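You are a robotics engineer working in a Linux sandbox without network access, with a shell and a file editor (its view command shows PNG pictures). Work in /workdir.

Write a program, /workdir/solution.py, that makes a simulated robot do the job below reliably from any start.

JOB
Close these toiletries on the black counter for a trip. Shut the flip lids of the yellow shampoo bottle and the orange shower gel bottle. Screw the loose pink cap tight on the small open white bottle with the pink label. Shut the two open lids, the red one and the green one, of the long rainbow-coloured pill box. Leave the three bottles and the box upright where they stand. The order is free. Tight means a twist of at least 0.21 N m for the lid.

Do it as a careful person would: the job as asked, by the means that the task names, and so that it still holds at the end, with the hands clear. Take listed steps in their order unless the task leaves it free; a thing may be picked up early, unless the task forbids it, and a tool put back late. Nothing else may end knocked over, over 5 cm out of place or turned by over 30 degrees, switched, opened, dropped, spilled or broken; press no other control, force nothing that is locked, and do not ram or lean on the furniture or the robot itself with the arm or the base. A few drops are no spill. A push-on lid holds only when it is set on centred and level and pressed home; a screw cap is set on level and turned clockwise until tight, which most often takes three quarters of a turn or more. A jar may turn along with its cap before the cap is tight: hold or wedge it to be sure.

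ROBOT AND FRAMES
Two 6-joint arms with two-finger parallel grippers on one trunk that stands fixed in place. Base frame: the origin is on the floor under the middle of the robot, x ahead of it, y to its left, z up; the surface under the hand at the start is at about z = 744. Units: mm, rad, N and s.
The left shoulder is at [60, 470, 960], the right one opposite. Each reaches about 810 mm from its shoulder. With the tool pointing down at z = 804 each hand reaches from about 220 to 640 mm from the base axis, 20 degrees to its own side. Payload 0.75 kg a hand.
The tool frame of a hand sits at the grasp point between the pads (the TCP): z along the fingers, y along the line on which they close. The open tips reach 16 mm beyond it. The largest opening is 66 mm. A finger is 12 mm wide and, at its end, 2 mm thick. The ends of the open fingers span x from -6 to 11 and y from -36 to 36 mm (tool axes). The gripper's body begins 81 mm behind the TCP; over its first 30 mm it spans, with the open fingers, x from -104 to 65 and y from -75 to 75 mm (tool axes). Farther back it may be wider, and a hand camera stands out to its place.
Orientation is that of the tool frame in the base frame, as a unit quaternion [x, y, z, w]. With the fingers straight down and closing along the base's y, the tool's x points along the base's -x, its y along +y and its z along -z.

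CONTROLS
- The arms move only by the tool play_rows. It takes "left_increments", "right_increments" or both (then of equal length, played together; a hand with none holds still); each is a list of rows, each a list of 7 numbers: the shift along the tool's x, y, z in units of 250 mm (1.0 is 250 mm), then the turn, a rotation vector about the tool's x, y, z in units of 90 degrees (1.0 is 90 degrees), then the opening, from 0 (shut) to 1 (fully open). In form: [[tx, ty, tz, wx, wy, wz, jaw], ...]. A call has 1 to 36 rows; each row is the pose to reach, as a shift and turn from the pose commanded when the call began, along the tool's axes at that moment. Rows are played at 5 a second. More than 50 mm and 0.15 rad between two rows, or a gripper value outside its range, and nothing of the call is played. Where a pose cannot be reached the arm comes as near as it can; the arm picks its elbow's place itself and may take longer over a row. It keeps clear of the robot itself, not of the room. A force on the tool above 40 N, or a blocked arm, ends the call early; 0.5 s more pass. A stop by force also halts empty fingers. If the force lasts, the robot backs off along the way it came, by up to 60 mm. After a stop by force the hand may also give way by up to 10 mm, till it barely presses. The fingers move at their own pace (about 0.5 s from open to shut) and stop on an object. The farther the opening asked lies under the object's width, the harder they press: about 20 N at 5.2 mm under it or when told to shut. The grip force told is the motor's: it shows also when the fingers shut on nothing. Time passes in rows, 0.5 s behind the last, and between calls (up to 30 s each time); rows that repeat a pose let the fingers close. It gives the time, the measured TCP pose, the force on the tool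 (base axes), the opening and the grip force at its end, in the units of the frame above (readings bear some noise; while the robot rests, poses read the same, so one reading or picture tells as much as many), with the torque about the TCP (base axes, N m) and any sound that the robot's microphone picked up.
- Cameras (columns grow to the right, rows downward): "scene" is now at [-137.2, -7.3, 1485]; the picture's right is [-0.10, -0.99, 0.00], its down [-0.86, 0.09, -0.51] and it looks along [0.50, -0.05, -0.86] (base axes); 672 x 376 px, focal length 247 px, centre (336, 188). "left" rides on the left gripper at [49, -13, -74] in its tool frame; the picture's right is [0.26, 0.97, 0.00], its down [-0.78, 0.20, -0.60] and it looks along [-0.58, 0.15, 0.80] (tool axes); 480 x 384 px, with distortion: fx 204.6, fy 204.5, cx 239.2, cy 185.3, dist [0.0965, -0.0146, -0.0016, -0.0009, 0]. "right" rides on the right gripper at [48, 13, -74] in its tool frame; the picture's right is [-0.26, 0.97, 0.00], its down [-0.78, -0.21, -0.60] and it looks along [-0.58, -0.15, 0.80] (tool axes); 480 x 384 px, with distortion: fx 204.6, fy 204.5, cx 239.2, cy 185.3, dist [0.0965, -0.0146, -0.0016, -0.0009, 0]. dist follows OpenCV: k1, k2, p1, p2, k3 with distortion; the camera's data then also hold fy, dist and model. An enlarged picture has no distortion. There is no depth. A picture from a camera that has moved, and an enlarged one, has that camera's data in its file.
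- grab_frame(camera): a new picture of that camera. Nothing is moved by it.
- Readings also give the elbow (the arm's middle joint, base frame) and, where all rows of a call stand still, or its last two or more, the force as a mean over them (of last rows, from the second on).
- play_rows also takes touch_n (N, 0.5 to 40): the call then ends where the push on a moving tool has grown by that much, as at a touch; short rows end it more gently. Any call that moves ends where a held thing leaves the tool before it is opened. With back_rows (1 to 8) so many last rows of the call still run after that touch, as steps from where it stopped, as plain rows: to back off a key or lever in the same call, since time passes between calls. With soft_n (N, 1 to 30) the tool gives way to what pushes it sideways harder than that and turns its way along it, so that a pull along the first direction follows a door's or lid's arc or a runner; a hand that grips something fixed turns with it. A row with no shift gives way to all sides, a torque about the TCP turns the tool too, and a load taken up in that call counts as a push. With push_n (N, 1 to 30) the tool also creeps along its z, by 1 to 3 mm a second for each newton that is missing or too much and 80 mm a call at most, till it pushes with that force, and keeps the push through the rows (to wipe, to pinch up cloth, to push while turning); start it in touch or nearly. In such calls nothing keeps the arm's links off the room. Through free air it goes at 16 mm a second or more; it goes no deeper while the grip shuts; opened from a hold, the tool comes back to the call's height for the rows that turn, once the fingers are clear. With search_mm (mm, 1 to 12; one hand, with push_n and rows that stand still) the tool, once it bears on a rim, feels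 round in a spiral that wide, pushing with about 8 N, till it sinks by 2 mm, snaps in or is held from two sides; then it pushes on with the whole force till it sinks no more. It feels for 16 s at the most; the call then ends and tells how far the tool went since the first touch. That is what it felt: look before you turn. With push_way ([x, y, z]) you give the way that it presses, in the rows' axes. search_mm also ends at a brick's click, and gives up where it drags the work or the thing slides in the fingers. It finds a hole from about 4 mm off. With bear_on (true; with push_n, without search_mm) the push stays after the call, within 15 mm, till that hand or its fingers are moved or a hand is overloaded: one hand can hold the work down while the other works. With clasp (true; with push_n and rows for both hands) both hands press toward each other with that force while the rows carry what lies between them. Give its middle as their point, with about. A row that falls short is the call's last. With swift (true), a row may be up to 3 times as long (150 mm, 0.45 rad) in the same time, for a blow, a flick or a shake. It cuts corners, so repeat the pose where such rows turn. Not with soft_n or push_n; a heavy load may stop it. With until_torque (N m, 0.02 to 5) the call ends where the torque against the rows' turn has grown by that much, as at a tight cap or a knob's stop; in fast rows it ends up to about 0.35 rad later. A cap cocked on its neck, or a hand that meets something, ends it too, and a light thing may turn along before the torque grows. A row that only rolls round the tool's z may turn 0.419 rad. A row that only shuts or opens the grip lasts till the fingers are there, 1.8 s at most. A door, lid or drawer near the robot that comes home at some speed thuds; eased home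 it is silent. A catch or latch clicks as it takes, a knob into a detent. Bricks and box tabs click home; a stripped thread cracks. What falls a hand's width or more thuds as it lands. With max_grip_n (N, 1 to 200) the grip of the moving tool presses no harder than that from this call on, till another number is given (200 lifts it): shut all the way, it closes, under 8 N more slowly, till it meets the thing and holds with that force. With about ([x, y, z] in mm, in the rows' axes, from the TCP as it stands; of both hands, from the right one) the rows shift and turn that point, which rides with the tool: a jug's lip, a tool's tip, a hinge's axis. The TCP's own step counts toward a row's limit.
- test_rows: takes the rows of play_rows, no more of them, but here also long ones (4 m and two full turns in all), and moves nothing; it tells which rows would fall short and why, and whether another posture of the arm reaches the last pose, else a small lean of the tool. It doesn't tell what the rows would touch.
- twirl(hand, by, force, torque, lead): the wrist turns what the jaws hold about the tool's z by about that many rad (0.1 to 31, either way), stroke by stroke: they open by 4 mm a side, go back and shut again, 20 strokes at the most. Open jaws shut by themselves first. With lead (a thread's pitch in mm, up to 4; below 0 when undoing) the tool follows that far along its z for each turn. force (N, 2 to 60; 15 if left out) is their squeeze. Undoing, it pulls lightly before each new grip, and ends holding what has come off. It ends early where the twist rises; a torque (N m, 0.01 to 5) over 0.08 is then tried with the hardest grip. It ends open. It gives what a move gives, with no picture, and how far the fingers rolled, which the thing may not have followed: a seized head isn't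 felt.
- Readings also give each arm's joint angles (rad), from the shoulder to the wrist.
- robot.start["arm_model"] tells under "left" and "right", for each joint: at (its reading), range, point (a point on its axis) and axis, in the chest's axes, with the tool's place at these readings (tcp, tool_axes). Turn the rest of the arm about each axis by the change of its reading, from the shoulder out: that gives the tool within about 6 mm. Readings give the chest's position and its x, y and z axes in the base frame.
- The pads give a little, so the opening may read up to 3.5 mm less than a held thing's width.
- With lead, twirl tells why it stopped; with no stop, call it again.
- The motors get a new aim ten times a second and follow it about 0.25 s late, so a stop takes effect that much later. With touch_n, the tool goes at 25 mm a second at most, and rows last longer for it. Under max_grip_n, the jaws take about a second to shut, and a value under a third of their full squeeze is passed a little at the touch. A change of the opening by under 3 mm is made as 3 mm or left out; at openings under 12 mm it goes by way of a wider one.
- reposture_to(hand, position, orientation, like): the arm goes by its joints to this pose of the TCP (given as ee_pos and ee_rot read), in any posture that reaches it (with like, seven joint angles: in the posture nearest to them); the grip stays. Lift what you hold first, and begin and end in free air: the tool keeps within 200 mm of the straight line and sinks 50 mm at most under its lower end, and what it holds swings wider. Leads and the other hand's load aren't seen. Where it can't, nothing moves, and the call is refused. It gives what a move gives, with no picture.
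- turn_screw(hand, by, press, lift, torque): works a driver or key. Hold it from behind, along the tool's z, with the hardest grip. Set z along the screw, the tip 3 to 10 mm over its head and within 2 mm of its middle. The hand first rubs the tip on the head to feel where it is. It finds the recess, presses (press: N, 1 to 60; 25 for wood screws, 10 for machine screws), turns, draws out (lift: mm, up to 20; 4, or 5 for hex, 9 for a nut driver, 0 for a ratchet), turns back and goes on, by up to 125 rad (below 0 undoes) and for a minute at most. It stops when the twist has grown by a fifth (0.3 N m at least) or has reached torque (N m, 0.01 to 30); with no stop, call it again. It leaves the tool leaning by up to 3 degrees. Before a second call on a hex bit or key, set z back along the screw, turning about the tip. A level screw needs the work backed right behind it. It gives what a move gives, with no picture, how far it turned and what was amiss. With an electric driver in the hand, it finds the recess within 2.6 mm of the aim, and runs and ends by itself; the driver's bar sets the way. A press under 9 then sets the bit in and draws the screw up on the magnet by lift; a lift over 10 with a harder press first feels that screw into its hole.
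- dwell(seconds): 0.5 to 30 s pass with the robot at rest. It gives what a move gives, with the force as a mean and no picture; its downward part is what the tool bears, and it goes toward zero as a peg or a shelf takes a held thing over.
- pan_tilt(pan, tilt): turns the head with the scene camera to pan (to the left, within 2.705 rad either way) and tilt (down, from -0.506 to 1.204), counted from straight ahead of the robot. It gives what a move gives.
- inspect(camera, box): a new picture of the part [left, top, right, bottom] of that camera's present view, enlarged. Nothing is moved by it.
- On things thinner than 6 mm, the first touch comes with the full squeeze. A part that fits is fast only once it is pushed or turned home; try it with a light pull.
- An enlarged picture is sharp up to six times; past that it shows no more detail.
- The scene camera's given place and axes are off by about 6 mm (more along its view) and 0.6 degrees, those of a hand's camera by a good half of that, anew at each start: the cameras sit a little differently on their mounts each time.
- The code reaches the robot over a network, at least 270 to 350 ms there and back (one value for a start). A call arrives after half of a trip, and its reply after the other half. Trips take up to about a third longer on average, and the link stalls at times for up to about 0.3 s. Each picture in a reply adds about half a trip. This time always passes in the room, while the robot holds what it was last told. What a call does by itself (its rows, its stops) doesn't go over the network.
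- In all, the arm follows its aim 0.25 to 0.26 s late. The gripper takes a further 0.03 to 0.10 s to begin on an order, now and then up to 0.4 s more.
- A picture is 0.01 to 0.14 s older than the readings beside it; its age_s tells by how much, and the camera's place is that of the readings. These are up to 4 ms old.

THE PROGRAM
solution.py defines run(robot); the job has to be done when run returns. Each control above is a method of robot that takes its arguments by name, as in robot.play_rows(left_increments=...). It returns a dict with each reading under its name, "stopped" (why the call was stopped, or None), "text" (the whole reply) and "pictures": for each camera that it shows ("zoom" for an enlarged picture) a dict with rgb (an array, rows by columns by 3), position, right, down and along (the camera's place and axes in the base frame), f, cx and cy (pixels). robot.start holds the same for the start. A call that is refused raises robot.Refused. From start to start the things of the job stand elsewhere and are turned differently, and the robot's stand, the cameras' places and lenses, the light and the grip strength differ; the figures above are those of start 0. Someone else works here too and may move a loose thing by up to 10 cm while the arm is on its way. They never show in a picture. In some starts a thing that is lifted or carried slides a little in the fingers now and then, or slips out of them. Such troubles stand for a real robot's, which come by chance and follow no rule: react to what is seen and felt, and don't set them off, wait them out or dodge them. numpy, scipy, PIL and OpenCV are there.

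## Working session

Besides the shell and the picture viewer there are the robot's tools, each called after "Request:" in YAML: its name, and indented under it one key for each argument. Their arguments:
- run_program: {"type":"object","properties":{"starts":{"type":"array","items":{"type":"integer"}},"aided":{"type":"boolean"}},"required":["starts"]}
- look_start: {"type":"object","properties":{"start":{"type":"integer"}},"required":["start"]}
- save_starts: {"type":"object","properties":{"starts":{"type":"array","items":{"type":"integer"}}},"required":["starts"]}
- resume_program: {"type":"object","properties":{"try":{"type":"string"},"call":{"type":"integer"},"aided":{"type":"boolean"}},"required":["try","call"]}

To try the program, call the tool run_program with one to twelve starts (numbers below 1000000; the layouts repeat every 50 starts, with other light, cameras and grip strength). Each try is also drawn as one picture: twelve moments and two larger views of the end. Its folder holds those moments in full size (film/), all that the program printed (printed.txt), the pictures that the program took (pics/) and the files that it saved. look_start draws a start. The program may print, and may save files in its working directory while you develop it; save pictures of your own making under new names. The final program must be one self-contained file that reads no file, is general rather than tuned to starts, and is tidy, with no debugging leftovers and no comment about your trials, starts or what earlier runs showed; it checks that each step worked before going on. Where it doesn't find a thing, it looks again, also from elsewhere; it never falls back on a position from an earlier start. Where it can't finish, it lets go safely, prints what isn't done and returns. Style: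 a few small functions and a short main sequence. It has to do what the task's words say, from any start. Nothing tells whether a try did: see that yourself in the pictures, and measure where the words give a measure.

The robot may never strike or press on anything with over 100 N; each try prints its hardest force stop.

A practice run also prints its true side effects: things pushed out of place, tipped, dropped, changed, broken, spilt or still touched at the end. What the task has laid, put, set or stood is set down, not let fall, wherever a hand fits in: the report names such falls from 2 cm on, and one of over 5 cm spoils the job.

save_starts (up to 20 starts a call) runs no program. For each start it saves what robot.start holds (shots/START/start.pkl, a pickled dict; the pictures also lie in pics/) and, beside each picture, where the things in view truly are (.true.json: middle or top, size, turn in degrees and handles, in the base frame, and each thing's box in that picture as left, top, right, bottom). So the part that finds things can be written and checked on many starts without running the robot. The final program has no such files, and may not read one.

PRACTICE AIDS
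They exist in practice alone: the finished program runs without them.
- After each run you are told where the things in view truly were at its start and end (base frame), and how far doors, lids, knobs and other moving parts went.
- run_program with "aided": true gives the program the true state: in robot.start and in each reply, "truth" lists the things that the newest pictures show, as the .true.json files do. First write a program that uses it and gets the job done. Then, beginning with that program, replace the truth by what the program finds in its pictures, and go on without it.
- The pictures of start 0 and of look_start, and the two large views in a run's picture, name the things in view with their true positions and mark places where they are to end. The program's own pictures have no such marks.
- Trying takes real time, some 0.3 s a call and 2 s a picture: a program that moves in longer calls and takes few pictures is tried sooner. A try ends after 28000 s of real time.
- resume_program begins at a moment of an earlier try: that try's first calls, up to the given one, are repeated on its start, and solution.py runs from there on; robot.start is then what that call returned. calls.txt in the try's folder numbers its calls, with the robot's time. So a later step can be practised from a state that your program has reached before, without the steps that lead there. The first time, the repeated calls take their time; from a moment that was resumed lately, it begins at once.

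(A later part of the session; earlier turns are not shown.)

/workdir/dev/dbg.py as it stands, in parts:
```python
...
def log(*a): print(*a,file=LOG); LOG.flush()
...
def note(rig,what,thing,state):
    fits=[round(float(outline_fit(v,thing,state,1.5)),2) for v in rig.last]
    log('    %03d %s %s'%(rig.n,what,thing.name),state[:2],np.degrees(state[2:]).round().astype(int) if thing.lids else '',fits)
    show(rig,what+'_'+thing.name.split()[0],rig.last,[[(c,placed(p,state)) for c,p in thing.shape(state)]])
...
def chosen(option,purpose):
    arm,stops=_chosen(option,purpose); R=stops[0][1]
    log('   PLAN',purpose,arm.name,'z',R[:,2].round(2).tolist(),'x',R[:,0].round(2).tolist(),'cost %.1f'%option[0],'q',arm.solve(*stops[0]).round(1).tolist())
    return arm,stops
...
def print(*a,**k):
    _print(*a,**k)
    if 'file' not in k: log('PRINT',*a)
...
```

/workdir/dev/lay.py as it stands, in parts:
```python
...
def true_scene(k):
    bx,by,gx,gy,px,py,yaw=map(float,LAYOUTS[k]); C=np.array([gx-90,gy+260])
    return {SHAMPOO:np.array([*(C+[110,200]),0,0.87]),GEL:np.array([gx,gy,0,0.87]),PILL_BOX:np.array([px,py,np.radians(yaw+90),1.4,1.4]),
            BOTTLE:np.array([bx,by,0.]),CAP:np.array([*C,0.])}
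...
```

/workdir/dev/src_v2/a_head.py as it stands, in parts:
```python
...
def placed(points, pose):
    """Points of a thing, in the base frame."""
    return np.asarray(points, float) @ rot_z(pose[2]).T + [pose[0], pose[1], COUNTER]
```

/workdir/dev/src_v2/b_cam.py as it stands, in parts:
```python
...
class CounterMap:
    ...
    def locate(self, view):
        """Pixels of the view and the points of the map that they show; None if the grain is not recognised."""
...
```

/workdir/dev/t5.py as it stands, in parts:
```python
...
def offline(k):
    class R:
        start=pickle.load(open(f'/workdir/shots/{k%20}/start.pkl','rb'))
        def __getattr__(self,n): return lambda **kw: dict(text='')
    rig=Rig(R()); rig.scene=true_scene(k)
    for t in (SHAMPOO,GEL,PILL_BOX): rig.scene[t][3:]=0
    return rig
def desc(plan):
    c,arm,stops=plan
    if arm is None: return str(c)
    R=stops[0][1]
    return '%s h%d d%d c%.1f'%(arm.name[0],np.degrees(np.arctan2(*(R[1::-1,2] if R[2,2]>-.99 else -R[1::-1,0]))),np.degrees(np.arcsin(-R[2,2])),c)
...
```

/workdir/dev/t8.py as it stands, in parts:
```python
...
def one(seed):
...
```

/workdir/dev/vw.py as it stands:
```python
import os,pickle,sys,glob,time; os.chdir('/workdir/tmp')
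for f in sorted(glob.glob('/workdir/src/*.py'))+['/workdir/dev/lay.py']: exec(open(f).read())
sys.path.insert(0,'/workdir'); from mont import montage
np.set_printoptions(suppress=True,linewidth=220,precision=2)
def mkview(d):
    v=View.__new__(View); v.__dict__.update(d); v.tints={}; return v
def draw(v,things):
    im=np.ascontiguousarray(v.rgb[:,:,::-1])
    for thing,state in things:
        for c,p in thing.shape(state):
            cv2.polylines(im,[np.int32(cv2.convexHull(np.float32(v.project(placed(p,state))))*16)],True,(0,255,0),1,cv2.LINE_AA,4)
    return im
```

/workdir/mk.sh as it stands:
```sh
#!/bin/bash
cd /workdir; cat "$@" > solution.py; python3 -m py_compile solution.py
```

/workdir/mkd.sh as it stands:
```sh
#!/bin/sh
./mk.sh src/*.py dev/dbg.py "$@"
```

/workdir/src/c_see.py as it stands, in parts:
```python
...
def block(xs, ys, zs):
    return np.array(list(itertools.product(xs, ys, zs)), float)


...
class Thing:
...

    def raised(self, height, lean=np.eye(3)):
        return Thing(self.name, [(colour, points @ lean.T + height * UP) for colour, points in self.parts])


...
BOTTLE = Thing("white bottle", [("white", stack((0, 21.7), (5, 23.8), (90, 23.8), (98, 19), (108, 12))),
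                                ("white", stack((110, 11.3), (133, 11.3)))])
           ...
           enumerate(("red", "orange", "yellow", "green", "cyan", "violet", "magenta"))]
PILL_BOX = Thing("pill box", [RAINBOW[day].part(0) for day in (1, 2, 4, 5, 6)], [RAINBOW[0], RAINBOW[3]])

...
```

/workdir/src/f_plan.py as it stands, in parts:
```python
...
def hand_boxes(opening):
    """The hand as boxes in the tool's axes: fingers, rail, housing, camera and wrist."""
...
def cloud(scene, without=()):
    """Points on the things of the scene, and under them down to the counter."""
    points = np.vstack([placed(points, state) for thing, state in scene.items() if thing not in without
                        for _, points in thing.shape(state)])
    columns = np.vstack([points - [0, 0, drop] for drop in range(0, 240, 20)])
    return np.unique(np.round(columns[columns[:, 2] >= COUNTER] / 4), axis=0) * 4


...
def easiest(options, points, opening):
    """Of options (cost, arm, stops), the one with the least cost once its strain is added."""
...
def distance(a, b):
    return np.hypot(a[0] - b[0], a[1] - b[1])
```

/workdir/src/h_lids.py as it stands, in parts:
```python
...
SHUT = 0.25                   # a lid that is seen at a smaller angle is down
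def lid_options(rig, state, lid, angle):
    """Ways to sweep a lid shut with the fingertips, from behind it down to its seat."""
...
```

```bash
cd /workdir && cat src/g_look.py src/h_lids.py src/j_main.py
```

```text
# ---------------------------------------------------------------- finding the things

THINGS = [SHAMPOO, GEL, PILL_BOX, BOTTLE, CAP]
SEEN = 0.7                    # the least fit, summed over the cameras, of a thing in plain sight
AREA = block((200, 600), (-400, 420), (COUNTER, COUNTER + 200))
ELSEWHERE = [(300, 330, 1120, -0.9, 1.25, 0.0), (400, 340, 1130, -1.6, 1.0, 0.0), (230, 230, 1100, -0.4, 1.2, 0.0)]


def zoom_on(rig, thing, state):
    points = np.vstack([points for _, points in thing.shape(np.append(state[:3], [1.5] * len(thing.lids)))])
    return rig.views(placed(np.vstack([points + 25, points - 25]), state))


def sight(rig, thing):
    """The thing's state and fit in new pictures: where it was last, or else anywhere."""
    if thing in rig.scene:
        state, score = measure(zoom_on(rig, thing, rig.scene[thing]), thing, rig.scene[thing])
        if score > 1.3 * SEEN:
            return state, score
    state, _ = find(rig.views(AREA), thing, spots_around((410, 10), (260, 450), 6))
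    return find(zoom_on(rig, thing, state), thing, spots_around(state, (16, 16), 4))


def locate(rig, thing):
    """Bring the thing's state up to date, with both hands free. Look from elsewhere if need be."""
    state, score = sight(rig, thing)
    if score < SEEN:
        for pose in ELSEWHERE:
            for arm in rig.arms:
                arm.hover(*pose)
                rig.learn(arm)
            state, score = sight(rig, thing)
            if score > SEEN:
                break
        for arm in rig.arms:
            arm.hover(*PARK)
    if score < SEEN:
        raise Trouble(f"the {thing.name} is not in sight")
    rig.scene[thing] = state
    return state


def survey(rig):
    """Look for those things anew that are no longer where they were."""
    views = rig.views(AREA)
    for thing, known in rig.scene.items():
        if fit(views, thing, known, 4) < SEEN:
            state, score = sight(rig, thing)
            if score > SEEN:
                rig.scene[thing] = state


def confirm(rig, thing):
    """Check that the thing is still there, and return how far off it is."""
    known = rig.scene[thing]
    state, score = refine(zoom_on(rig, thing, known), thing, known)
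    if score < 0.6 * SEEN or distance(state, known) > 10:
        raise Trouble(f"the {thing.name} has moved")
    rig.scene[thing] = np.append(state[:2], known[2:])
    return np.append(state[:2] - known[:2], 0)


# ---------------------------------------------------------------- coming and going

def approach(rig, arm, thing, stops):
    """Go to just short of the first stop, and return how far off the thing is at a last look."""
    high, near, _ = way_in(arm, *stops[0])
    arm.swing(arm.solve(*high))
    shift = confirm(rig, thing)
    arm.opening = OPENING
    arm.move(near[0] + shift, near[1])
    rig.learn(arm)
    return shift + confirm(rig, thing)


def withdraw(arm):
    """Back off along the fingers, rise and park."""
    high, near, _ = way_in(arm, *arm.pose())
    if arm.pose()[0][2] < HIGH:
        arm.move(*near, step=12)
        arm.move(*high)
    arm.hover(*PARK)
    arm.grip(OPENING)


# ---------------------------------------------------------------- the lids

ROLLS = np.arange(-2.8, 2.9, 0.4)
SHUT = 0.25                   # a lid that is seen at a smaller angle is down


def lid_options(rig, state, lid, angle):
    """Ways to sweep a lid shut with the fingertips, from behind it down to its seat."""
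    tips = [lid.at([-0.8 * lid.length, 0, lid.top + 14], angle)]
    tips += [lid.at([-(0.72 + 0.08 * np.sin(a)) * lid.length, 0, lid.top + 5 * np.sin(a)], a)
             for a in np.linspace(angle, 0.05, 7)]
    tips = placed(tips, state)
    for arm in rig.arms:
        for lean, swerve, roll in itertools.product((0, 0.25, 0.5, 0.7, 0.9), 0.35 * np.arange(-5, 6), ROLLS):
            axes = pointing(bearing(arm, tips[-1]) + swerve, np.pi / 2 - lean, roll)
            if lean or not swerve:
                yield (6 * lean + 0.3 * abs(swerve) + 0.2 * abs(roll) + distance(arm.shoulder, tips[-1]) / 200, arm,
                       [(tip - TIP * axes[:, 2], axes) for tip in tips])


def shut_lid(rig, thing, lid):
    state, index = locate(rig, thing), 3 + thing.lids.index(lid)
    options = lid_options(rig, state, lid, state[index])
    arm, stops = chosen(easiest(options, cloud(rig.scene, without=[thing]), 0), f"reach the {lid.name}")
    shift = approach(rig, arm, thing, stops)
    stops = [(place + shift, axes) for place, axes in stops]
    arm.grip(0)
    arm.move(*stops[0], step=12)
    rig.clicks = 0
    arm.through(stops[1:], step=4)
    for force in lid.forces:
        arm.press(force)
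        if rig.clicks:
            break
    place, axes = arm.pose()
    arm.move(place + 15 * UP, axes, step=8)
    withdraw(arm)
    if locate(rig, thing)[index] > SHUT:
        raise Trouble(f"the {lid.name} is still open")


# ---------------------------------------------------------------- the job

TRIES = 6


def get_ready(rig):
    rig.calibrate()
    for thing in THINGS:
        locate(rig, thing)


def let_go(rig):
    """Set down whatever is held, and park the hands."""
    for arm in rig.arms:
        for _ in range(3):
            try:
                if arm.way_back and arm.reading("width") > 10:
                    way, arm.way_back = arm.way_back, []
                    place, axes = arm.pose()
                    arm.through([(np.append(place[:2], way[0][0][2]), axes)] + way, step=12)
                (withdraw if arm.way_back is None else release)(arm)
                break
            except Trouble as trouble:
                print(f"While letting go, {trouble}.")


def achieve(rig, step, *arguments):
    """Try a step until it works; tell whether it did."""
    for _ in range(TRIES):
        try:
            survey(rig)
            step(rig, *arguments)
            return True
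        except Trouble as trouble:
            print(f"Starting the step over: {trouble}.")
            let_go(rig)
    return False


def run(robot):
    rig = Rig(robot)
    steps = {f"shut the {lid.name}": (shut_lid, thing, lid) for thing in THINGS for lid in thing.lids}
    steps["screw the pink cap tight"] = (screw_cap,)
    steps["stand the white bottle where it was"] = (put_bottle_back,)
    ready = achieve(rig, get_ready)
    undone = [name for name, step in steps.items() if not (ready and achieve(rig, *step))]
    print("Not done: " + "; ".join(undone) + "." if undone else "Everything is shut.")
```

```bash
cd /workdir && cat src/i_cap.py; cat dev/dbg.py
```

```text
# ---------------------------------------------------------------- carrying

WIDTH = {CAP: 26, BOTTLE: 44.5}       # as the gripper reads them
NEAR = 12.0                           # a thing this near to a place is there
LIFT = 15.0                           # things are carried this high over what lies under their way
WAIST = 72.0                          # the height at which the bottle is taken
BELOW = 20.5                          # from the TCP down to the rim of a cap that is taken from above


def grasps(rig, thing, spot):
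    """Ways to take the thing at this spot, as cost, arm, place and axes."""
    for arm in rig.arms:
        if thing is BOTTLE:
            for dip, heading in itertools.product((0.3, 0.55, 0.8), np.arange(-1.2, 1.3, 0.3)):
                yield abs(heading) + abs(dip - 0.5), arm, placed(WAIST * UP, spot), pointing(heading, dip)
        else:
            for dip, swerve in itertools.product((np.pi / 2, 1.2, 0.95), np.arange(-2.8, 2.9, 0.4)):
                axes = pointing(bearing(arm, spot) + swerve, dip)
                middle = placed([0, 0, BELOW - TIP + 6 * np.sin(dip) + 12 * np.cos(dip)], spot)
                yield 3 * np.cos(dip) + 0.2 * abs(swerve), arm, middle - 10 * axes[:, 2], axes


def route(start, goal, points, margin):
    """The lowest way there with one bend, as cost, the shifts to the bend and the goal, and the lift."""
    way, points = np.append(goal[:2] - start[:2], 0), points - np.append(start[:2], COUNTER)
    margin = np.minimum(margin, np.minimum(distance(points.T, way), distance(points.T, (0, 0))) - 2)
    shares, routes = np.linspace(0, 1, 15)[:, None, None], []
    for along, aside in itertools.product((0.5, 0.2, 0.8), np.arange(-90, 91, 18)):
        bend = along * way + aside * np.cross(UP, way) / np.linalg.norm(way)
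        if min(0, way[0]) - 25 < bend[0] < max(0, way[0]) + 15:
            gaps = distance((points - np.vstack([shares * bend, bend + shares * (way - bend)])).T, (0, 0))
            over = points[gaps.min(1) < margin, 2].max(initial=0)
            routes.append((over / 4 + abs(aside) / 90, bend, way, (over + LIFT) * UP))
    return min(routes, key=lambda option: option[0])


def plan_carry(rig, scene, thing, goal):
    """The easiest way to carry the thing there, unturned and low."""
    start, points = scene[thing], cloud(scene, without=[thing])
    if distance(start, goal) < NEAR:
        return 0, None, None
    detour, bend, way, lift = route(start, goal, points, WIDTH[thing] / 2 + 14)
    options = [(cost + detour, arm, [(place + step, axes) for step in (0, lift, bend + lift, way + lift, way)])
               for cost, arm, place, axes in grasps(rig, thing, start) if lift[2] < 48]
    return easiest(options, points, OPENING)


def check_held(arm, thing):
    if abs(arm.reading("width") - WIDTH[thing]) > 3.5:
        raise Trouble(f"the {arm.name} hand does not hold the {thing.name}")


def take(rig, arm, thing, stops, mark=None):
    """Grip the thing at the first stop, aiming by the mark that it sits on if any, and lift it to the second."""
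    shift = approach(rig, arm, mark or thing, stops)
    stops = [(place + shift, axes) for place, axes in stops[:2]]
    arm.ease(*stops[0])
    arm.rest()
    arm.way_back = stops[::-1] if len(stops) > 1 else []
    arm.grip(0)
    check_held(arm, thing)
    if len(stops) > 1:
        arm.move(*stops[1], step=15)


def release(arm):
    """Open the fingers by and by, so that what they hold settles without rocking, and leave."""
    for opening in np.append(arm.reading("width") + [3.5, 7], OPENING):
        arm.grip(min(opening, OPENING))
    arm.way_back = None
    withdraw(arm)


def hanging(rig, grip):
    """How far the bottle has slid down from its grip at this point, its lean, and the middle of its foot."""
    views = rig.views(grip + block((-45, 45), (-45, 45), (-110, 65)))

    def posed(x):
        lean = turn([x[1], x[2], 0])
        return lean, grip + [x[3], x[4], 0] - (WAIST + x[0]) * lean[:, 2]

    def score(x, blur):
        lean, foot = posed(x)
        return fit(views, BOTTLE.raised(foot[2] - COUNTER, lean), foot * [1, 1, 0], blur)

    leans = np.arange(-0.24, 0.25, 0.08)
    guess = max(itertools.product(range(0, 43, 7), leans, leans, [0], [0]), key=lambda x: score(x, 5))
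    best = guess + polish(lambda step, blur: score(guess + step, blur), np.diag([4, 0.04, 0.04, 2, 2]))[0]
    return best[0], *posed(best)


def check_carried(rig, arm, thing):
    """A bottle that has slid in the fingers is stood upright where it is, before it is dragged over."""
    if thing is BOTTLE:
        place, axes = arm.pose()
        slide, lean, foot = hanging(rig, place)
        if slide > 8 or lean[2, 2] < np.cos(0.12):
            arm.way_back = [(placed((place - foot) @ lean, foot * [1, 1, 0]), lean.T @ axes)]
            raise Trouble("the white bottle has slid in the fingers")
    check_held(arm, thing)


def carry(rig, thing, goal):
    """Set the thing down at the goal, unless it is there already."""
    if distance(locate(rig, thing), goal) < NEAR:
        return
    arm, stops = chosen(plan_carry(rig, rig.scene, thing, goal), f"carry the {thing.name}")
    take(rig, arm, thing, stops)
    rig.homes.setdefault(thing, rig.scene[thing])
    check_carried(rig, arm, thing)
    for (start, _), (end, axes) in zip(stops[1:3], stops[2:4]):
        for place in np.linspace(start, end, int(distance(start, end) / 25) + 2)[1:]:
            arm.way_back.insert(0, arm.pose())
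            arm.move(place, axes, step=9)
            check_carried(rig, arm, thing)
    arm.move(stops[4][0] - UP, stops[4][1], step=3)
    rig.scene[thing] = np.append(goal[:2], 0)
    release(arm)
    if distance(locate(rig, thing), goal) > NEAR:
        raise Trouble(f"the {thing.name} is not where it was to be set down")


# ---------------------------------------------------------------- the cap

NECK = 133.0                  # the height of the bottle's mouth
OVER = NECK + 25              # the height at which the cap is carried
SEAT = 122.0                  # the height of the cap's rim when it rests on the thread
HOME = 118.0                  # and when it is screwed down
STROKE = 5.5                  # as far as the wrist turns in one go
TWIST = 0.3                   # the torque read at a tight cap: 0.21 N m, the wrist's friction and a margin


def plan_hold(rig, scene):
    """The right hand takes the bottle from the side, low enough for the left one to turn above it."""
    spot = scene[BOTTLE]
    options = [(0.5 * abs(swerve) + (height - 74) / 4, rig.right,
                [(placed(height * UP, spot), pointing(bearing(rig.right, spot) + swerve, 0.1))])
               for swerve in np.arange(-0.6, 0.7, 0.12) for height in (74, 81)]
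    return easiest(options, cloud(scene, without=[BOTTLE]), OPENING)


def cap_pose(rig, spot, height, roll=-STROKE / 2):
    """The left hand's pose with the cap's rim at this height; unless told, with the wrist wound back."""
    return placed((height + BELOW) * UP, spot), pointing(bearing(rig.left, spot), roll=roll)


def plan_capping(rig, scene):
    """The left hand takes the cap from above and brings it over the neck."""
    options = [(0.2 * abs(roll), rig.left, [cap_pose(rig, scene[CAP], height, roll) for height in (0, OVER)]
                + [cap_pose(rig, scene[BOTTLE], OVER)]) for roll in np.arange(-STROKE / 2, 0.1, 0.35)]
    return easiest(options, cloud(scene, without=[CAP]), OPENING)


def work_places(rig):
    """Where both hands can work on the bottle, and where the cap can wait for that."""
    bottle, cap = rig.scene[BOTTLE], rig.scene[CAP]
    rest = {thing: state for thing, state in rig.scene.items() if thing not in (BOTTLE, CAP)}
    front = min(state[0] for state in rig.scene.values())
    grid = list(spots_around((front + 90, 130), (90, 165), 15) * [1, 1, 0])
    points = cloud(rest)[:, :2]

    def awkward(spot, origin):
        gap, way = np.linalg.norm(points - spot[:2], axis=1).min(), distance(spot, origin)
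        return excess(distance(spot, rig.left.shoulder), 440, 40) + excess(100, gap, 35) + (way > NEAR) + way / 200

    def work_cost(spot):
        return awkward(spot, bottle) + excess(distance(spot, rig.right.shoulder), 680, 40)

    def whole_cost(spot, wait):
        ready = {**rest, BOTTLE: spot, CAP: wait}
        return sum(plan[0] for plan in (plan_carry(rig, rig.scene, CAP, wait), plan_hold(rig, ready),
                                        plan_carry(rig, {**ready, BOTTLE: bottle}, BOTTLE, spot),
                                        plan_capping(rig, ready)))

    spots = sorted([bottle] + grid, key=work_cost)[:40]
    for spot in sorted(spots, key=lambda s: work_cost(s) + plan_hold(rig, {**rest, BOTTLE: s})[0])[:8]:
        waits = [w for w in [cap] + grid if distance(w, spot) > 120 and distance(w, bottle) > 70 and w[1] > spot[1]]
        waits = sorted(waits, key=lambda w: awkward(w, cap))[:12:2]
        costs = [awkward(wait, cap) + whole_cost(spot, wait) for wait in waits]
        if np.isfinite(min(costs, default=np.inf)):
            return spot, waits[np.argmin(costs)]
    raise Trouble("there is no room to work on the white bottle")


def cap_near(rig, guess):
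    """Where the middle of the cap's rim is, off the counter near the guess, and the fit."""
    views = rig.views(guess + block((-35, 35), (-35, 35), (-25, 45)))

    def score(step, blur):
        x, y, z = guess + step
        return fit(views, CAP.raised(z - COUNTER), (x, y, 0), blur)

    step, best = polish(score, 2 * np.eye(3))
    return guess + step, best


def cap_on_neck(rig):
    """How far the cap is from its seat on the bottle; infinite if it is not seen there."""
    seat = placed(HOME * UP, locate(rig, BOTTLE))
    rim, score = cap_near(rig, seat)
    return np.linalg.norm(rim - seat) if score > SEEN else np.inf


def aim_cap(rig, arm):
    """Look at the neck from straight above, and at the cap in the fingers; return the spot for the hand."""
    over, axes = cap_pose(rig, rig.scene[BOTTLE], OVER)
    arm.move(over + axes @ [-41, 13, 0], axes)
    arm.rest()
    check_held(arm, CAP)
    rim, around = arm.pose()[0] - BELOW * UP, block((-28, 28), (-28, 28), (0, 18))
    bottle, seen = refine([arm.view(over - 55 * UP + around)], BOTTLE, rig.scene[BOTTLE])
    if seen < 0.25 * SEEN or distance(bottle, rig.scene[BOTTLE]) > 14:
        raise Trouble("the white bottle has moved in the fingers")
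    cap, seen = refine([arm.view(rim + around)], CAP.raised(rim[2] - COUNTER), rim * [1, 1, 0])
    if seen < 0.35 * SEEN or distance(cap, rim) > 5:
        raise Trouble("the pink cap has slid in the fingers")
    rig.scene[BOTTLE] = bottle
    return bottle + rim - cap


def set_on(rig, arm):
    """Lower the cap over the neck, feeling round if it bears on the mouth; tell whether it reached the thread."""
    spot = aim_cap(rig, arm)
    arm.move(*cap_pose(rig, spot, OVER))
    arm.ease(*cap_pose(rig, spot, NECK + 1))
    arm.move(*cap_pose(rig, spot, NECK - 6), step=1.5)
    if arm.pose()[0][2] - BELOW - COUNTER > NECK - 3.5:
        arm.press(4, search_mm=4)
    else:
        arm.move(*cap_pose(rig, spot, SEAT), step=1.5)
    return arm.pose()[0][2] - BELOW - COUNTER < SEAT + 5


def regrip(arm):
    """Take the cap on the neck anew with the wrist wound back."""
    arm.rest()
    arm.grip(WIDTH[CAP] + 14)
    arm.roll(-STROKE / 2 - arm.wound, 0.3)
    arm.grip(0)
    check_held(arm, CAP)


def twist_home(arm):
    """Turn on in small steps against a rising torque; return the torque that was held."""
    torques = []
    while len(torques) < 4 or (len(torques) < 8 and np.mean(torques[-4:]) < 1.2 * TWIST):
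        arm.roll(0.05, 0.03)
        torques.append(arm.reading("moment")[2])
    return np.mean(torques[-4:])


def tighten(rig, arm):
    """Turn the cap clockwise until it resists; tell whether it is tight. One that resists too soon is cocked."""
    turned, down = 0.0, arm.solve(*cap_pose(rig, rig.scene[BOTTLE], HOME - 3), arm.joints)
    while turned < 3 * np.pi:
        if arm.wound > STROKE / 2 - 0.45:
            regrip(arm)
        arm.command(np.append(down[:5], arm.joints[5]))
        before = arm.wound
        resists = arm.roll(min(1.4, STROKE / 2 - 0.35 - before), 0.05, until_torque=0.12)
        tight = resists and twist_home(arm) > TWIST
        turned += arm.wound - before
        if tight:
            return turned > 2.5
    return False


def take_off(rig, arm):
    """Turn the cap back and lift it off the neck."""
    arm.rest(-3)
    arm.roll(-STROKE / 2 - arm.wound, 0.16)
    arm.move(*cap_pose(rig, rig.scene[BOTTLE], OVER), step=4)


def screw_cap(rig):
    on_neck = cap_on_neck(rig) < 15
    if not on_neck:
        locate(rig, CAP)
        spot, wait = work_places(rig)
        carry(rig, CAP, wait)
        carry(rig, BOTTLE, spot)
    holder, hold = chosen(plan_hold(rig, rig.scene), "hold the white bottle")
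    take(rig, holder, BOTTLE, hold)
    holder.rest(3)
    if on_neck:
        arm = rig.left
        take(rig, arm, CAP, [cap_pose(rig, rig.scene[BOTTLE], SEAT - 1, STROKE / 2)], mark=BOTTLE)
        take_off(rig, arm)
    else:
        arm, stops = chosen(plan_capping(rig, rig.scene), "take the pink cap")
        take(rig, arm, CAP, stops)
        arm.move(*stops[2])
    for _ in range(3):
        if set_on(rig, arm):
            way_back, arm.way_back = arm.way_back, []
            if tighten(rig, arm):
                break
            arm.way_back = way_back
        take_off(rig, arm)
    else:
        raise Trouble("the pink cap does not go on straight")
    rig.scene.pop(CAP, None)
    release(arm)
    release(holder)
    if cap_on_neck(rig) > 7:
        raise Trouble("the pink cap does not sit on the white bottle")


def put_bottle_back(rig):
    if BOTTLE in rig.homes:
        carry(rig, BOTTLE, rig.homes[BOTTLE])
import pickle, time
np.set_printoptions(suppress=True,linewidth=200,precision=1)
LOG=open('log.txt','w')
def log(*a): print(*a,file=LOG); LOG.flush()
_call=Rig.call
def truths(r):
    return {t['name']+(str(i) if t['name']=='flip' else ''):t for i,t in enumerate(r.get('truth',[]))}
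def _dbg_call(self, control, **kw):
    r=_call(self,control,**kw); self.n=getattr(self,'n',0)+1
    extra=[l for l in r['text'].split('\n') if l.strip() and not l.startswith(('clock','left_','right_','chest','head pan','left joints allow','right joints allow','stops so far'))]
    if r['stopped']: extra=[l for l in extra if r['stopped'].strip() not in l]
    if control in ('grab_frame','inspect'):
        extra=[l for l in extra if 'heard' in l]
        if extra: log('#%d'%self.n,control,extra)
        for k,t in truths(r).items():
            if not k.startswith('flip'):
                old=self.__dict__.setdefault('tr',{}).get(k)
                new=[*t['centre'],t.get('yaw') or 0,t.get('tilt') or 0]
                if old is not None and np.linalg.norm(np.subtract(old,new))>0.9: log('   TRUTH',k,new,t.get('now',''))
                self.tr[k]=new
        return r
    side=kw.get('hand') or ('left' if 'left_increments' in kw else 'right' if 'right_increments' in kw else None)
    if side and hasattr(self,'eyes'):
        a=getattr(self,side); p,R=a.pose()
        n=len(kw.get(side+'_increments',[]))
        w=getattr(a,'want',None); a.want=None
        log('#%d %.1f %s%s %s'%(self.n,r['clock'],control[:5],n or '',side[0]),p,'' if w is None else 'err %s %.1f'%(p-w[0],np.degrees(np.linalg.norm(turn_between(R,w[1])))),'tilt %.1f'%np.degrees(np.arccos(-R[2,2])),'F',np.array(r[side+'_force']),'Mz',r[side+'_moment'][2],'w',r[side+'_width'],'g',r[side+'_grip_force'],'q6 %.2f'%a.joints[5],{k:v for k,v in kw.items() if k not in ('hand','position','orientation','like','push_way') and 'incr' not in k} or '',' | '.join(extra), (r['stopped'] or '')[:110])
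    return r
Rig.call=_dbg_call
_follow=Arm.follow
def _dbg_follow(self,path):
    self.want=self.pose(path[-1]) if len(path)<=36 else None
    return _follow(self,path)
Arm.follow=_dbg_follow
_learn=Rig.learn
def _dbg_learn(self,arm):
    n=len(self.sightings); before=arm.pose()[0]; t=time.process_time(); _learn(self,arm)
    if len(self.sightings)>n:
        _,q,v,px,m=self.sightings[-1]
        if n>=12: log('   learn',arm.name,'tcp shift',arm.pose()[0]-before,'rms %.2f'%np.sqrt(np.mean((v.project(self.head.true_points(m))-px)**2)),'%.1fs'%(time.process_time()-t))
    else: log('   learn',arm.name,'not located')
Rig.learn=_dbg_learn
def plain(v): return dict(rgb=v.rgb,place=v.place,axes=v.axes,focal=v.focal,centre=v.centre,lens=v.lens)
def show(rig,what,views,things):
    ims=[]
    for v in views:
        im=np.ascontiguousarray(v.rgb[:,:,::-1])
        for parts in things:
            for c,p in parts:
                cv2.polylines(im,[np.int32(cv2.convexHull(np.float32(v.project(p)))*16)],True,(0,255,0),1,cv2.LINE_AA,4)
        ims.append(np.pad(im,((0,384-im.shape[0]),(0,0),(0,0))))
    if ims: cv2.imwrite('v_%03d_%s.jpg'%(rig.n,what),np.hstack(ims))
    pickle.dump(dict(views=[plain(v) for v in views],left=rig.left.pose(),right=rig.right.pose(),scene={t.name:s for t,s in rig.scene.items()}),open('p_%03d_%s.pkl'%(rig.n,what),'wb'))
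_views=Rig.views
def _dbg_views(self,points):
    self.last=_views(self,points); return self.last
Rig.views=_dbg_views
def note(rig,what,thing,state):
    fits=[round(float(outline_fit(v,thing,state,1.5)),2) for v in rig.last]
    log('    %03d %s %s'%(rig.n,what,thing.name),state[:2],np.degrees(state[2:]).round().astype(int) if thing.lids else '',fits)
    show(rig,what+'_'+thing.name.split()[0],rig.last,[[(c,placed(p,state)) for c,p in thing.shape(state)]])
_sight=sight
def sight(rig,thing):
    r=_sight(rig,thing); note(rig,'sight',thing,r[0]); return r
_confirm=confirm
def confirm(rig,thing):
    try: return _confirm(rig,thing)
    finally: note(rig,'confirm',thing,rig.scene[thing])
_chosen=chosen
def chosen(option,purpose):
    arm,stops=_chosen(option,purpose); R=stops[0][1]
    log('   PLAN',purpose,arm.name,'z',R[:,2].round(2).tolist(),'x',R[:,0].round(2).tolist(),'cost %.1f'%option[0],'q',arm.solve(*stops[0]).round(1).tolist())
    return arm,stops
_cap_near=cap_near
def cap_near(rig,guess):
    p,s=_cap_near(rig,guess); t=CAP.raised(p[2]-COUNTER); st=np.array([p[0],p[1],0])
    log('    cap_near off',p-guess); note(rig,'air',t,st); return p,s
def peek(rig,what,spot):
    v=rig.views(placed(block((-35,35),(-35,35),(95,165)),spot)); show(rig,what,v,[])
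_print=print
def print(*a,**k):
    _print(*a,**k)
    if 'file' not in k: log('PRINT',*a)
_survey=survey
def survey(rig):
    _survey(rig)
    log('   SURVEY',{t.name.split()[0]:round(float(fit(rig.area,t,s,4)),2) for t,s in rig.scene.items()})
def _dbg_views(self,points):
    self.last=_views(self,points)
    if points is AREA: self.area=self.last
    return self.last
Rig.views=_dbg_views
_twist_home=twist_home
def twist_home(arm):
    t=_twist_home(arm); log('   TWIST %.2f at %.2f'%(t,arm.wound)); return t
_aim_cap=aim_cap
def aim_cap(rig,arm):
    global refine
    old=refine; got=[]
    def refine(views,thing,state):
        r=old(views,thing,state); got.append((views[0],thing,r,state)); return r
    try: return _aim_cap(rig,arm)
    finally:
        refine=old
        log('   AIM',*['%s off %s fit %.2f;'%(t.name,r[0][:2]-s[:2],r[1]) for v,t,r,s in got])
        show(rig,'aim',[g[0] for g in got],[[(k,placed(q,r[0])) for k,q in t.parts] for v,t,r,s in got])
_set_on=set_on
def set_on(rig,arm):
    n=rig.n; r=_set_on(rig,arm); log('   SETON',r,'searched' if 'search' in rig.lastkw else 'direct','rim %.1f'%(arm.pose()[0][2]-BELOW-COUNTER)); return r
_call2=Rig.call
def _dbg_call2(self,control,**kw):
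    self.lastkw=' '.join(kw); return _call2(self,control,**kw)
Rig.call=_dbg_call2
```

```bash
cd /workdir && python3 - <<'EOF'
import re
p='src/h_lids.py'; s=open(p).read()
s=s.replace('''    tips = placed(tips, state)
    for arm in rig.arms:''','''    tips = placed(tips, state)
    corners = np.vstack([block(*box.T) for box in hand_boxes(0)[1:]]) - [0, 0, TIP]
    for arm in rig.arms:''')
s=s.replace('''            if lean or not swerve:
''','''            if (lean or not swerve) and (corners @ axes[2]).min() > -8:
''')
s=s.replace('''    options = lid_options(rig, state, lid, state[index])
    arm, stops = chosen(easiest(options, cloud(rig.scene, without=[thing]), 0), f"reach the {lid.name}")
''','''    arm, stops = chosen(plan_sweep(rig, rig.scene, thing, lid), f"reach the {lid.name}")
''')
s=s.replace('''def shut_lid(rig, thing, lid):
    state, index = locate(rig, thing), 3 + thing.lids.index(lid)
''','''def plan_sweep(rig, scene, thing, lid):
    """The easiest of these ways, clear of the other things and of the far parts of this one."""
    state, own = scene[thing], cloud({thing: scene[thing]})
    points = np.vstack([cloud(scene, without=[thing]), own[distance(own.T, placed(lid.hinge, state)) > 65]])
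    return easiest(lid_options(rig, state, lid, thing.angle(lid, state)), points, 0)


def shut_lid(rig, thing, lid):
    locate(rig, thing)
''')
s=s.replace("if locate(rig, thing)[index] > SHUT:","if thing.angle(lid, locate(rig, thing)) > SHUT:")
open(p,'w').write(s)
p='src/c_see.py'; s=open(p).read()
s=s.replace('''    def raised(self''','''    def angle(self, lid, state):
        return state[3 + self.lids.index(lid)]

    def raised(self''')
open(p,'w').write(s)
open('dev/dbg.py','a').write('''_hanging=hanging
def hanging(rig,grip):
    t0=time.process_time(); slide,lean,foot=_hanging(rig,grip)
    t=BOTTLE.raised(foot[2]-COUNTER,lean); st=foot*[1,1,0]
    log('   HANG slide %.1f lean %.1f foot'%(slide,np.degrees(np.arccos(lean[2,2]))),foot,'mid',foot+66.5*lean[:,2],'%.1fs'%(time.process_time()-t0)); note(rig,'hang',t,st)
    return slide,lean,foot
''')
EOF
cat dev/t9.py; cat dev/t8.py; cat dev/sum.sh
```

```text
__name__='x'; exec(open('/workdir/dev/t5.py').read())
for k in map(int,sys.argv[1:]):
    rig=offline(k); rig.scene=true_scene(k); out=[k]; t0=time.process_time()
    for t in (SHAMPOO,GEL,PILL_BOX):
        for i,lid in enumerate(t.lids):
            st=rig.scene[t]; out+=['|',desc(easiest(lid_options(rig,st,lid,st[3+i]),cloud(rig.scene,without=[t]),0))]; st[3+i]=0
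    print(*out,'%.0fs'%(time.process_time()-t0))
__name__='x'; exec(open('/workdir/dev/t5.py').read())
import multiprocessing as mp
GAP=int(os.environ.get('GAP',25)); LIDS=os.environ.get('LIDS')
def apart(scene):
    ts=list(scene)
    cl={t:cloud({t:scene[t]})[:,:2] for t in ts}
    cl={t:np.unique(c,axis=0) for t,c in cl.items()}
    for a,b in itertools.combinations(ts,2):
        if np.linalg.norm(cl[a][:,None]-cl[b],axis=2).min()<GAP: return False
    return all(c[:,0].min()>205 for c in cl.values())
def rand_scene(seed,moved):
    r=np.random.default_rng(seed)
    while True:
        C=np.array([r.choice([290,340,340,390]),r.choice([40,90,90,140])],float)
        s={SHAMPOO:np.array([*(C+[110,200]),0,0.87]),GEL:np.array([*(C+[90,-260]),0,0.87]),
           PILL_BOX:np.array([*(C+[r.uniform(-75,50),r.uniform(-300,-100)]),r.uniform(-np.pi,np.pi),1.4,1.4]),
           BOTTLE:np.array([*(C+[r.uniform(-30,175),r.uniform(-170,110)]),0.]),CAP:np.array([*C,0.])}
        if moved:
            t=list(s)[r.integers(5)]; a=r.uniform(0,7); s[t][:2]+=r.uniform(40,100)*np.array([np.cos(a),np.sin(a)])
        if apart(s): return s
def one(seed):
    rig=offline(seed%20); rig.scene=rand_scene(seed,seed>=1000); bad=[]; costs=[]
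    s0={t.name.split()[0]:v[:3].round(1).tolist() for t,v in rig.scene.items()}
    for t in (SHAMPOO,GEL,PILL_BOX):
        for i,lid in enumerate(t.lids):
            if LIDS=='no': rig.scene[t][3+i]=0; continue
            st=rig.scene[t]; c=easiest(lid_options(rig,st,lid,st[3+i]),cloud(rig.scene,without=[t]),0)[0]; costs.append(c); st[3+i]=0
    home=rig.scene[BOTTLE]
    if LIDS=='only': return seed,np.array(costs),s0
    try:
        spot,wait=work_places(rig)
        costs.append(plan_carry(rig,rig.scene,CAP,wait)[0]); rig.scene[CAP]=wait
        costs.append(plan_carry(rig,rig.scene,BOTTLE,spot)[0]); rig.scene[BOTTLE]=spot
        costs+=[plan_hold(rig,rig.scene)[0],plan_capping(rig,rig.scene)[0]]; rig.scene.pop(CAP)
        costs.append(plan_carry(rig,rig.scene,BOTTLE,home)[0])
    except Trouble as e: costs.append(np.inf)
    return seed,np.array(costs),s0
a,b=map(int,sys.argv[1:3])
import os
def work(part):
    for seed in part:
        seed,c,s0=one(seed)
        print(seed,'BAD' if not np.isfinite(c).all() else 'HARD' if c.max()>10 else 'ok',c.round(1),s0 if c.max()>10 else '',flush=True)
N=int(sys.argv[3])
ps=[mp.Process(target=work,args=(range(a+i,b,N),)) for i in range(N)]
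[p.start() for p in ps]; [p.join() for p in ps]
#!/bin/bash
# short digest of the logs of a run number
for d in /workdir/runs/$1_*; do echo "== $(basename $d) clicks $(grep -c 'heard: click' $d/log.txt) $(grep -oE 'heard: [a-z ]+' $d/log.txt | grep -v click | tr '\n' ' ') grip $(grep -oE ' w 2[56]\.[0-9] g [0-9.]+' $d/log.txt | tail -1 | cut -d' ' -f5)"; grep -E "AIM|SETON|TWIST|PRINT" $d/log.txt | grep -v "Everything" | sed -E 's/white bottle|pink cap//g; s/ +/ /g' | tr '\n' '|' | cut -c1-${2:-600}; echo; done
```

```bash
cd /workdir && sed -i 's/easiest(lid_options(rig,st,lid,st\[3+i\]),cloud(rig.scene,without=\[t\]),0)/plan_sweep(rig,rig.scene,t,lid)/' dev/t8.py dev/t9.py && ./mkd.sh && OMP_NUM_THREADS=1 python3 dev/t9.py 29 24 3
```

```text
29 | l h-22 d75 c4.5 | r h36 d61 c5.8 | inf | r h6 d61 c7.7 9s
24 | l h-31 d75 c3.9 | r h34 d75 c3.9 | r h63 d90 c2.4 | r h53 d90 c2.9 2s
3 | l h-25 d75 c3.6 | r h39 d75 c4.2 | r h62 d90 c3.2 | r h100 d90 c3.1 2s
```

```bash
cd /workdir && cat > dev/t10.py <<'EOF'
__name__='x'; exec(open('/workdir/dev/t5.py').read())
k=29; rig=offline(k); rig.scene=true_scene(k)
print({t.name:s.round(2) for t,s in rig.scene.items()})
rig.scene[GEL][3]=0; rig.scene[SHAMPOO][3]=0
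st=rig.scene[PILL_BOX]; lid=RAINBOW[0]
o=easiest(lid_options(rig,st,lid,st[3]),cloud(rig.scene,without=[PILL_BOX]),0); print('no own',desc(o))
print('own, green open',desc(plan_sweep(rig,rig.scene,PILL_BOX,lid)))
st[4]=0
print('own, green shut',desc(plan_sweep(rig,rig.scene,PILL_BOX,lid)))
EOF
OMP_NUM_THREADS=1 python3 dev/t10.py; ls runs | grep -E "start(29|24)$"
```

```text
{'shampoo bottle': array([500. , 290. ,   0. ,   0.9]), 'shower gel bottle': array([ 480. , -170. ,    0. ,    0.9]), 'pill box': array([459. , -55. ,   4.2,   1.4,   1.4]), 'white bottle': array([553.,  76.,   0.]), 'pink cap': array([390.,  90.,   0.])}
no own r h-20 d38 c20.9
own, green open inf
own, green shut r h-20 d38 c20.9
025_start24
025_start29
026_start24
027_start24
```

```bash
cd /workdir && ls runs/025_start29 | head -50; ls runs/026_start24 | head -5; ls runs | tail -5
```

```text
calls.txt
film
film.png
log.txt
p_058_sight_shampoo.pkl
p_064_sight_shower.pkl
p_070_sight_pill.pkl
p_076_sight_white.pkl
p_082_sight_pink.pkl
p_088_sight_shampoo.pkl
p_092_confirm_shampoo.pkl
p_098_confirm_shampoo.pkl
p_111_sight_shampoo.pkl
p_117_sight_shower.pkl
p_121_confirm_shower.pkl
p_127_confirm_shower.pkl
p_140_sight_shower.pkl
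p_146_sight_pill.pkl
p_156_sight_pill.pkl
p_166_sight_pill.pkl
p_176_sight_pill.pkl
p_186_sight_pill.pkl
p_190_confirm_pill.pkl
p_196_confirm_pill.pkl
p_211_sight_pill.pkl
p_217_sight_white.pkl
p_220_air_pink.pkl
p_223_sight_pink.pkl
p_226_sight_pink.pkl
p_230_confirm_pink.pkl
p_236_confirm_pink.pkl
p_255_sight_pink.pkl
p_258_sight_white.pkl
p_261_confirm_white.pkl
p_267_confirm_white.pkl
p_286_sight_white.pkl
p_289_confirm_white.pkl
p_295_confirm_white.pkl
p_305_confirm_pink.pkl
p_310_confirm_pink.pkl
p_322_aim.pkl
p_365_sight_white.pkl
p_368_air_pink.pkl
p_380_sight_white.pkl
p_383_confirm_white.pkl
p_389_confirm_white.pkl
p_408_sight_white.pkl
pics
printed.txt
solution.py
calls.txt
film
film.png
mine.png
pics
025_start27
025_start28
025_start29
026_start24
027_start24
```

Request:
look_start:
  start: 29

```text
clock: 0.0
left_ee_pos: [320.8, 725.3, 1066.3]
left_ee_rot: [0.0, 1.0, -0.013, -0.013]
left_force: [0.2, 0.1, 1.3]
left_moment: [0.0, 0.02, -0.03]
left_width: 65.9
left_grip_force: 0.1
left_joint angles: [-0.775, 0.044, 0.0, 1.497, -0.002, 1.637, -0.775]
left_elbow: [112.0, 521.1, 1257.0]
right_ee_pos: [260.2, -127.9, 1079.8]
right_ee_rot: [-0.001, 1.0, -0.004, -0.001]
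right_force: [0.1, 0.0, 0.0]
right_moment: [0.0, -0.02, -0.02]
right_width: 65.9
right_grip_force: 0.0
right_joint angles: [1.042, 0.136, 0.0, 1.335, 0.0, 1.679, 1.038]
right_elbow: [110.0, -384.1, 1248.9]
chest position: [0.1, 0.1, 959.9]
chest axes: [[1.0, 0.0, 0.0], [0.0, 1.0, 0.0], [0.0, 0.0, 1.0]]
head pan, tilt: [0.257, 0.674]
pictures: runs/028_start29/pics/000_scene.png, runs/028_start29/pics/000_right.png, runs/028_start29/pics/000_left.png
```

View /workdir/runs/028_start29/pics/000_scene.png

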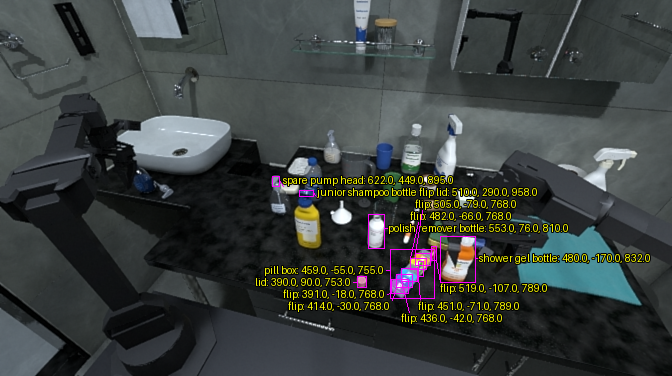

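```bash
cd /workdir && sed -i 's/\[RAINBOW\[0\], RAINBOW\[3\]\])/[RAINBOW[3], RAINBOW[0]])/' src/c_see.py && ./mkd.sh && OMP_NUM_THREADS=1 python3 dev/t9.py 29
```

```text
29 | l h-22 d75 c4.5 | r h36 d61 c5.8 | r h6 d61 c7.7 | r h-20 d38 c20.9 9s
```

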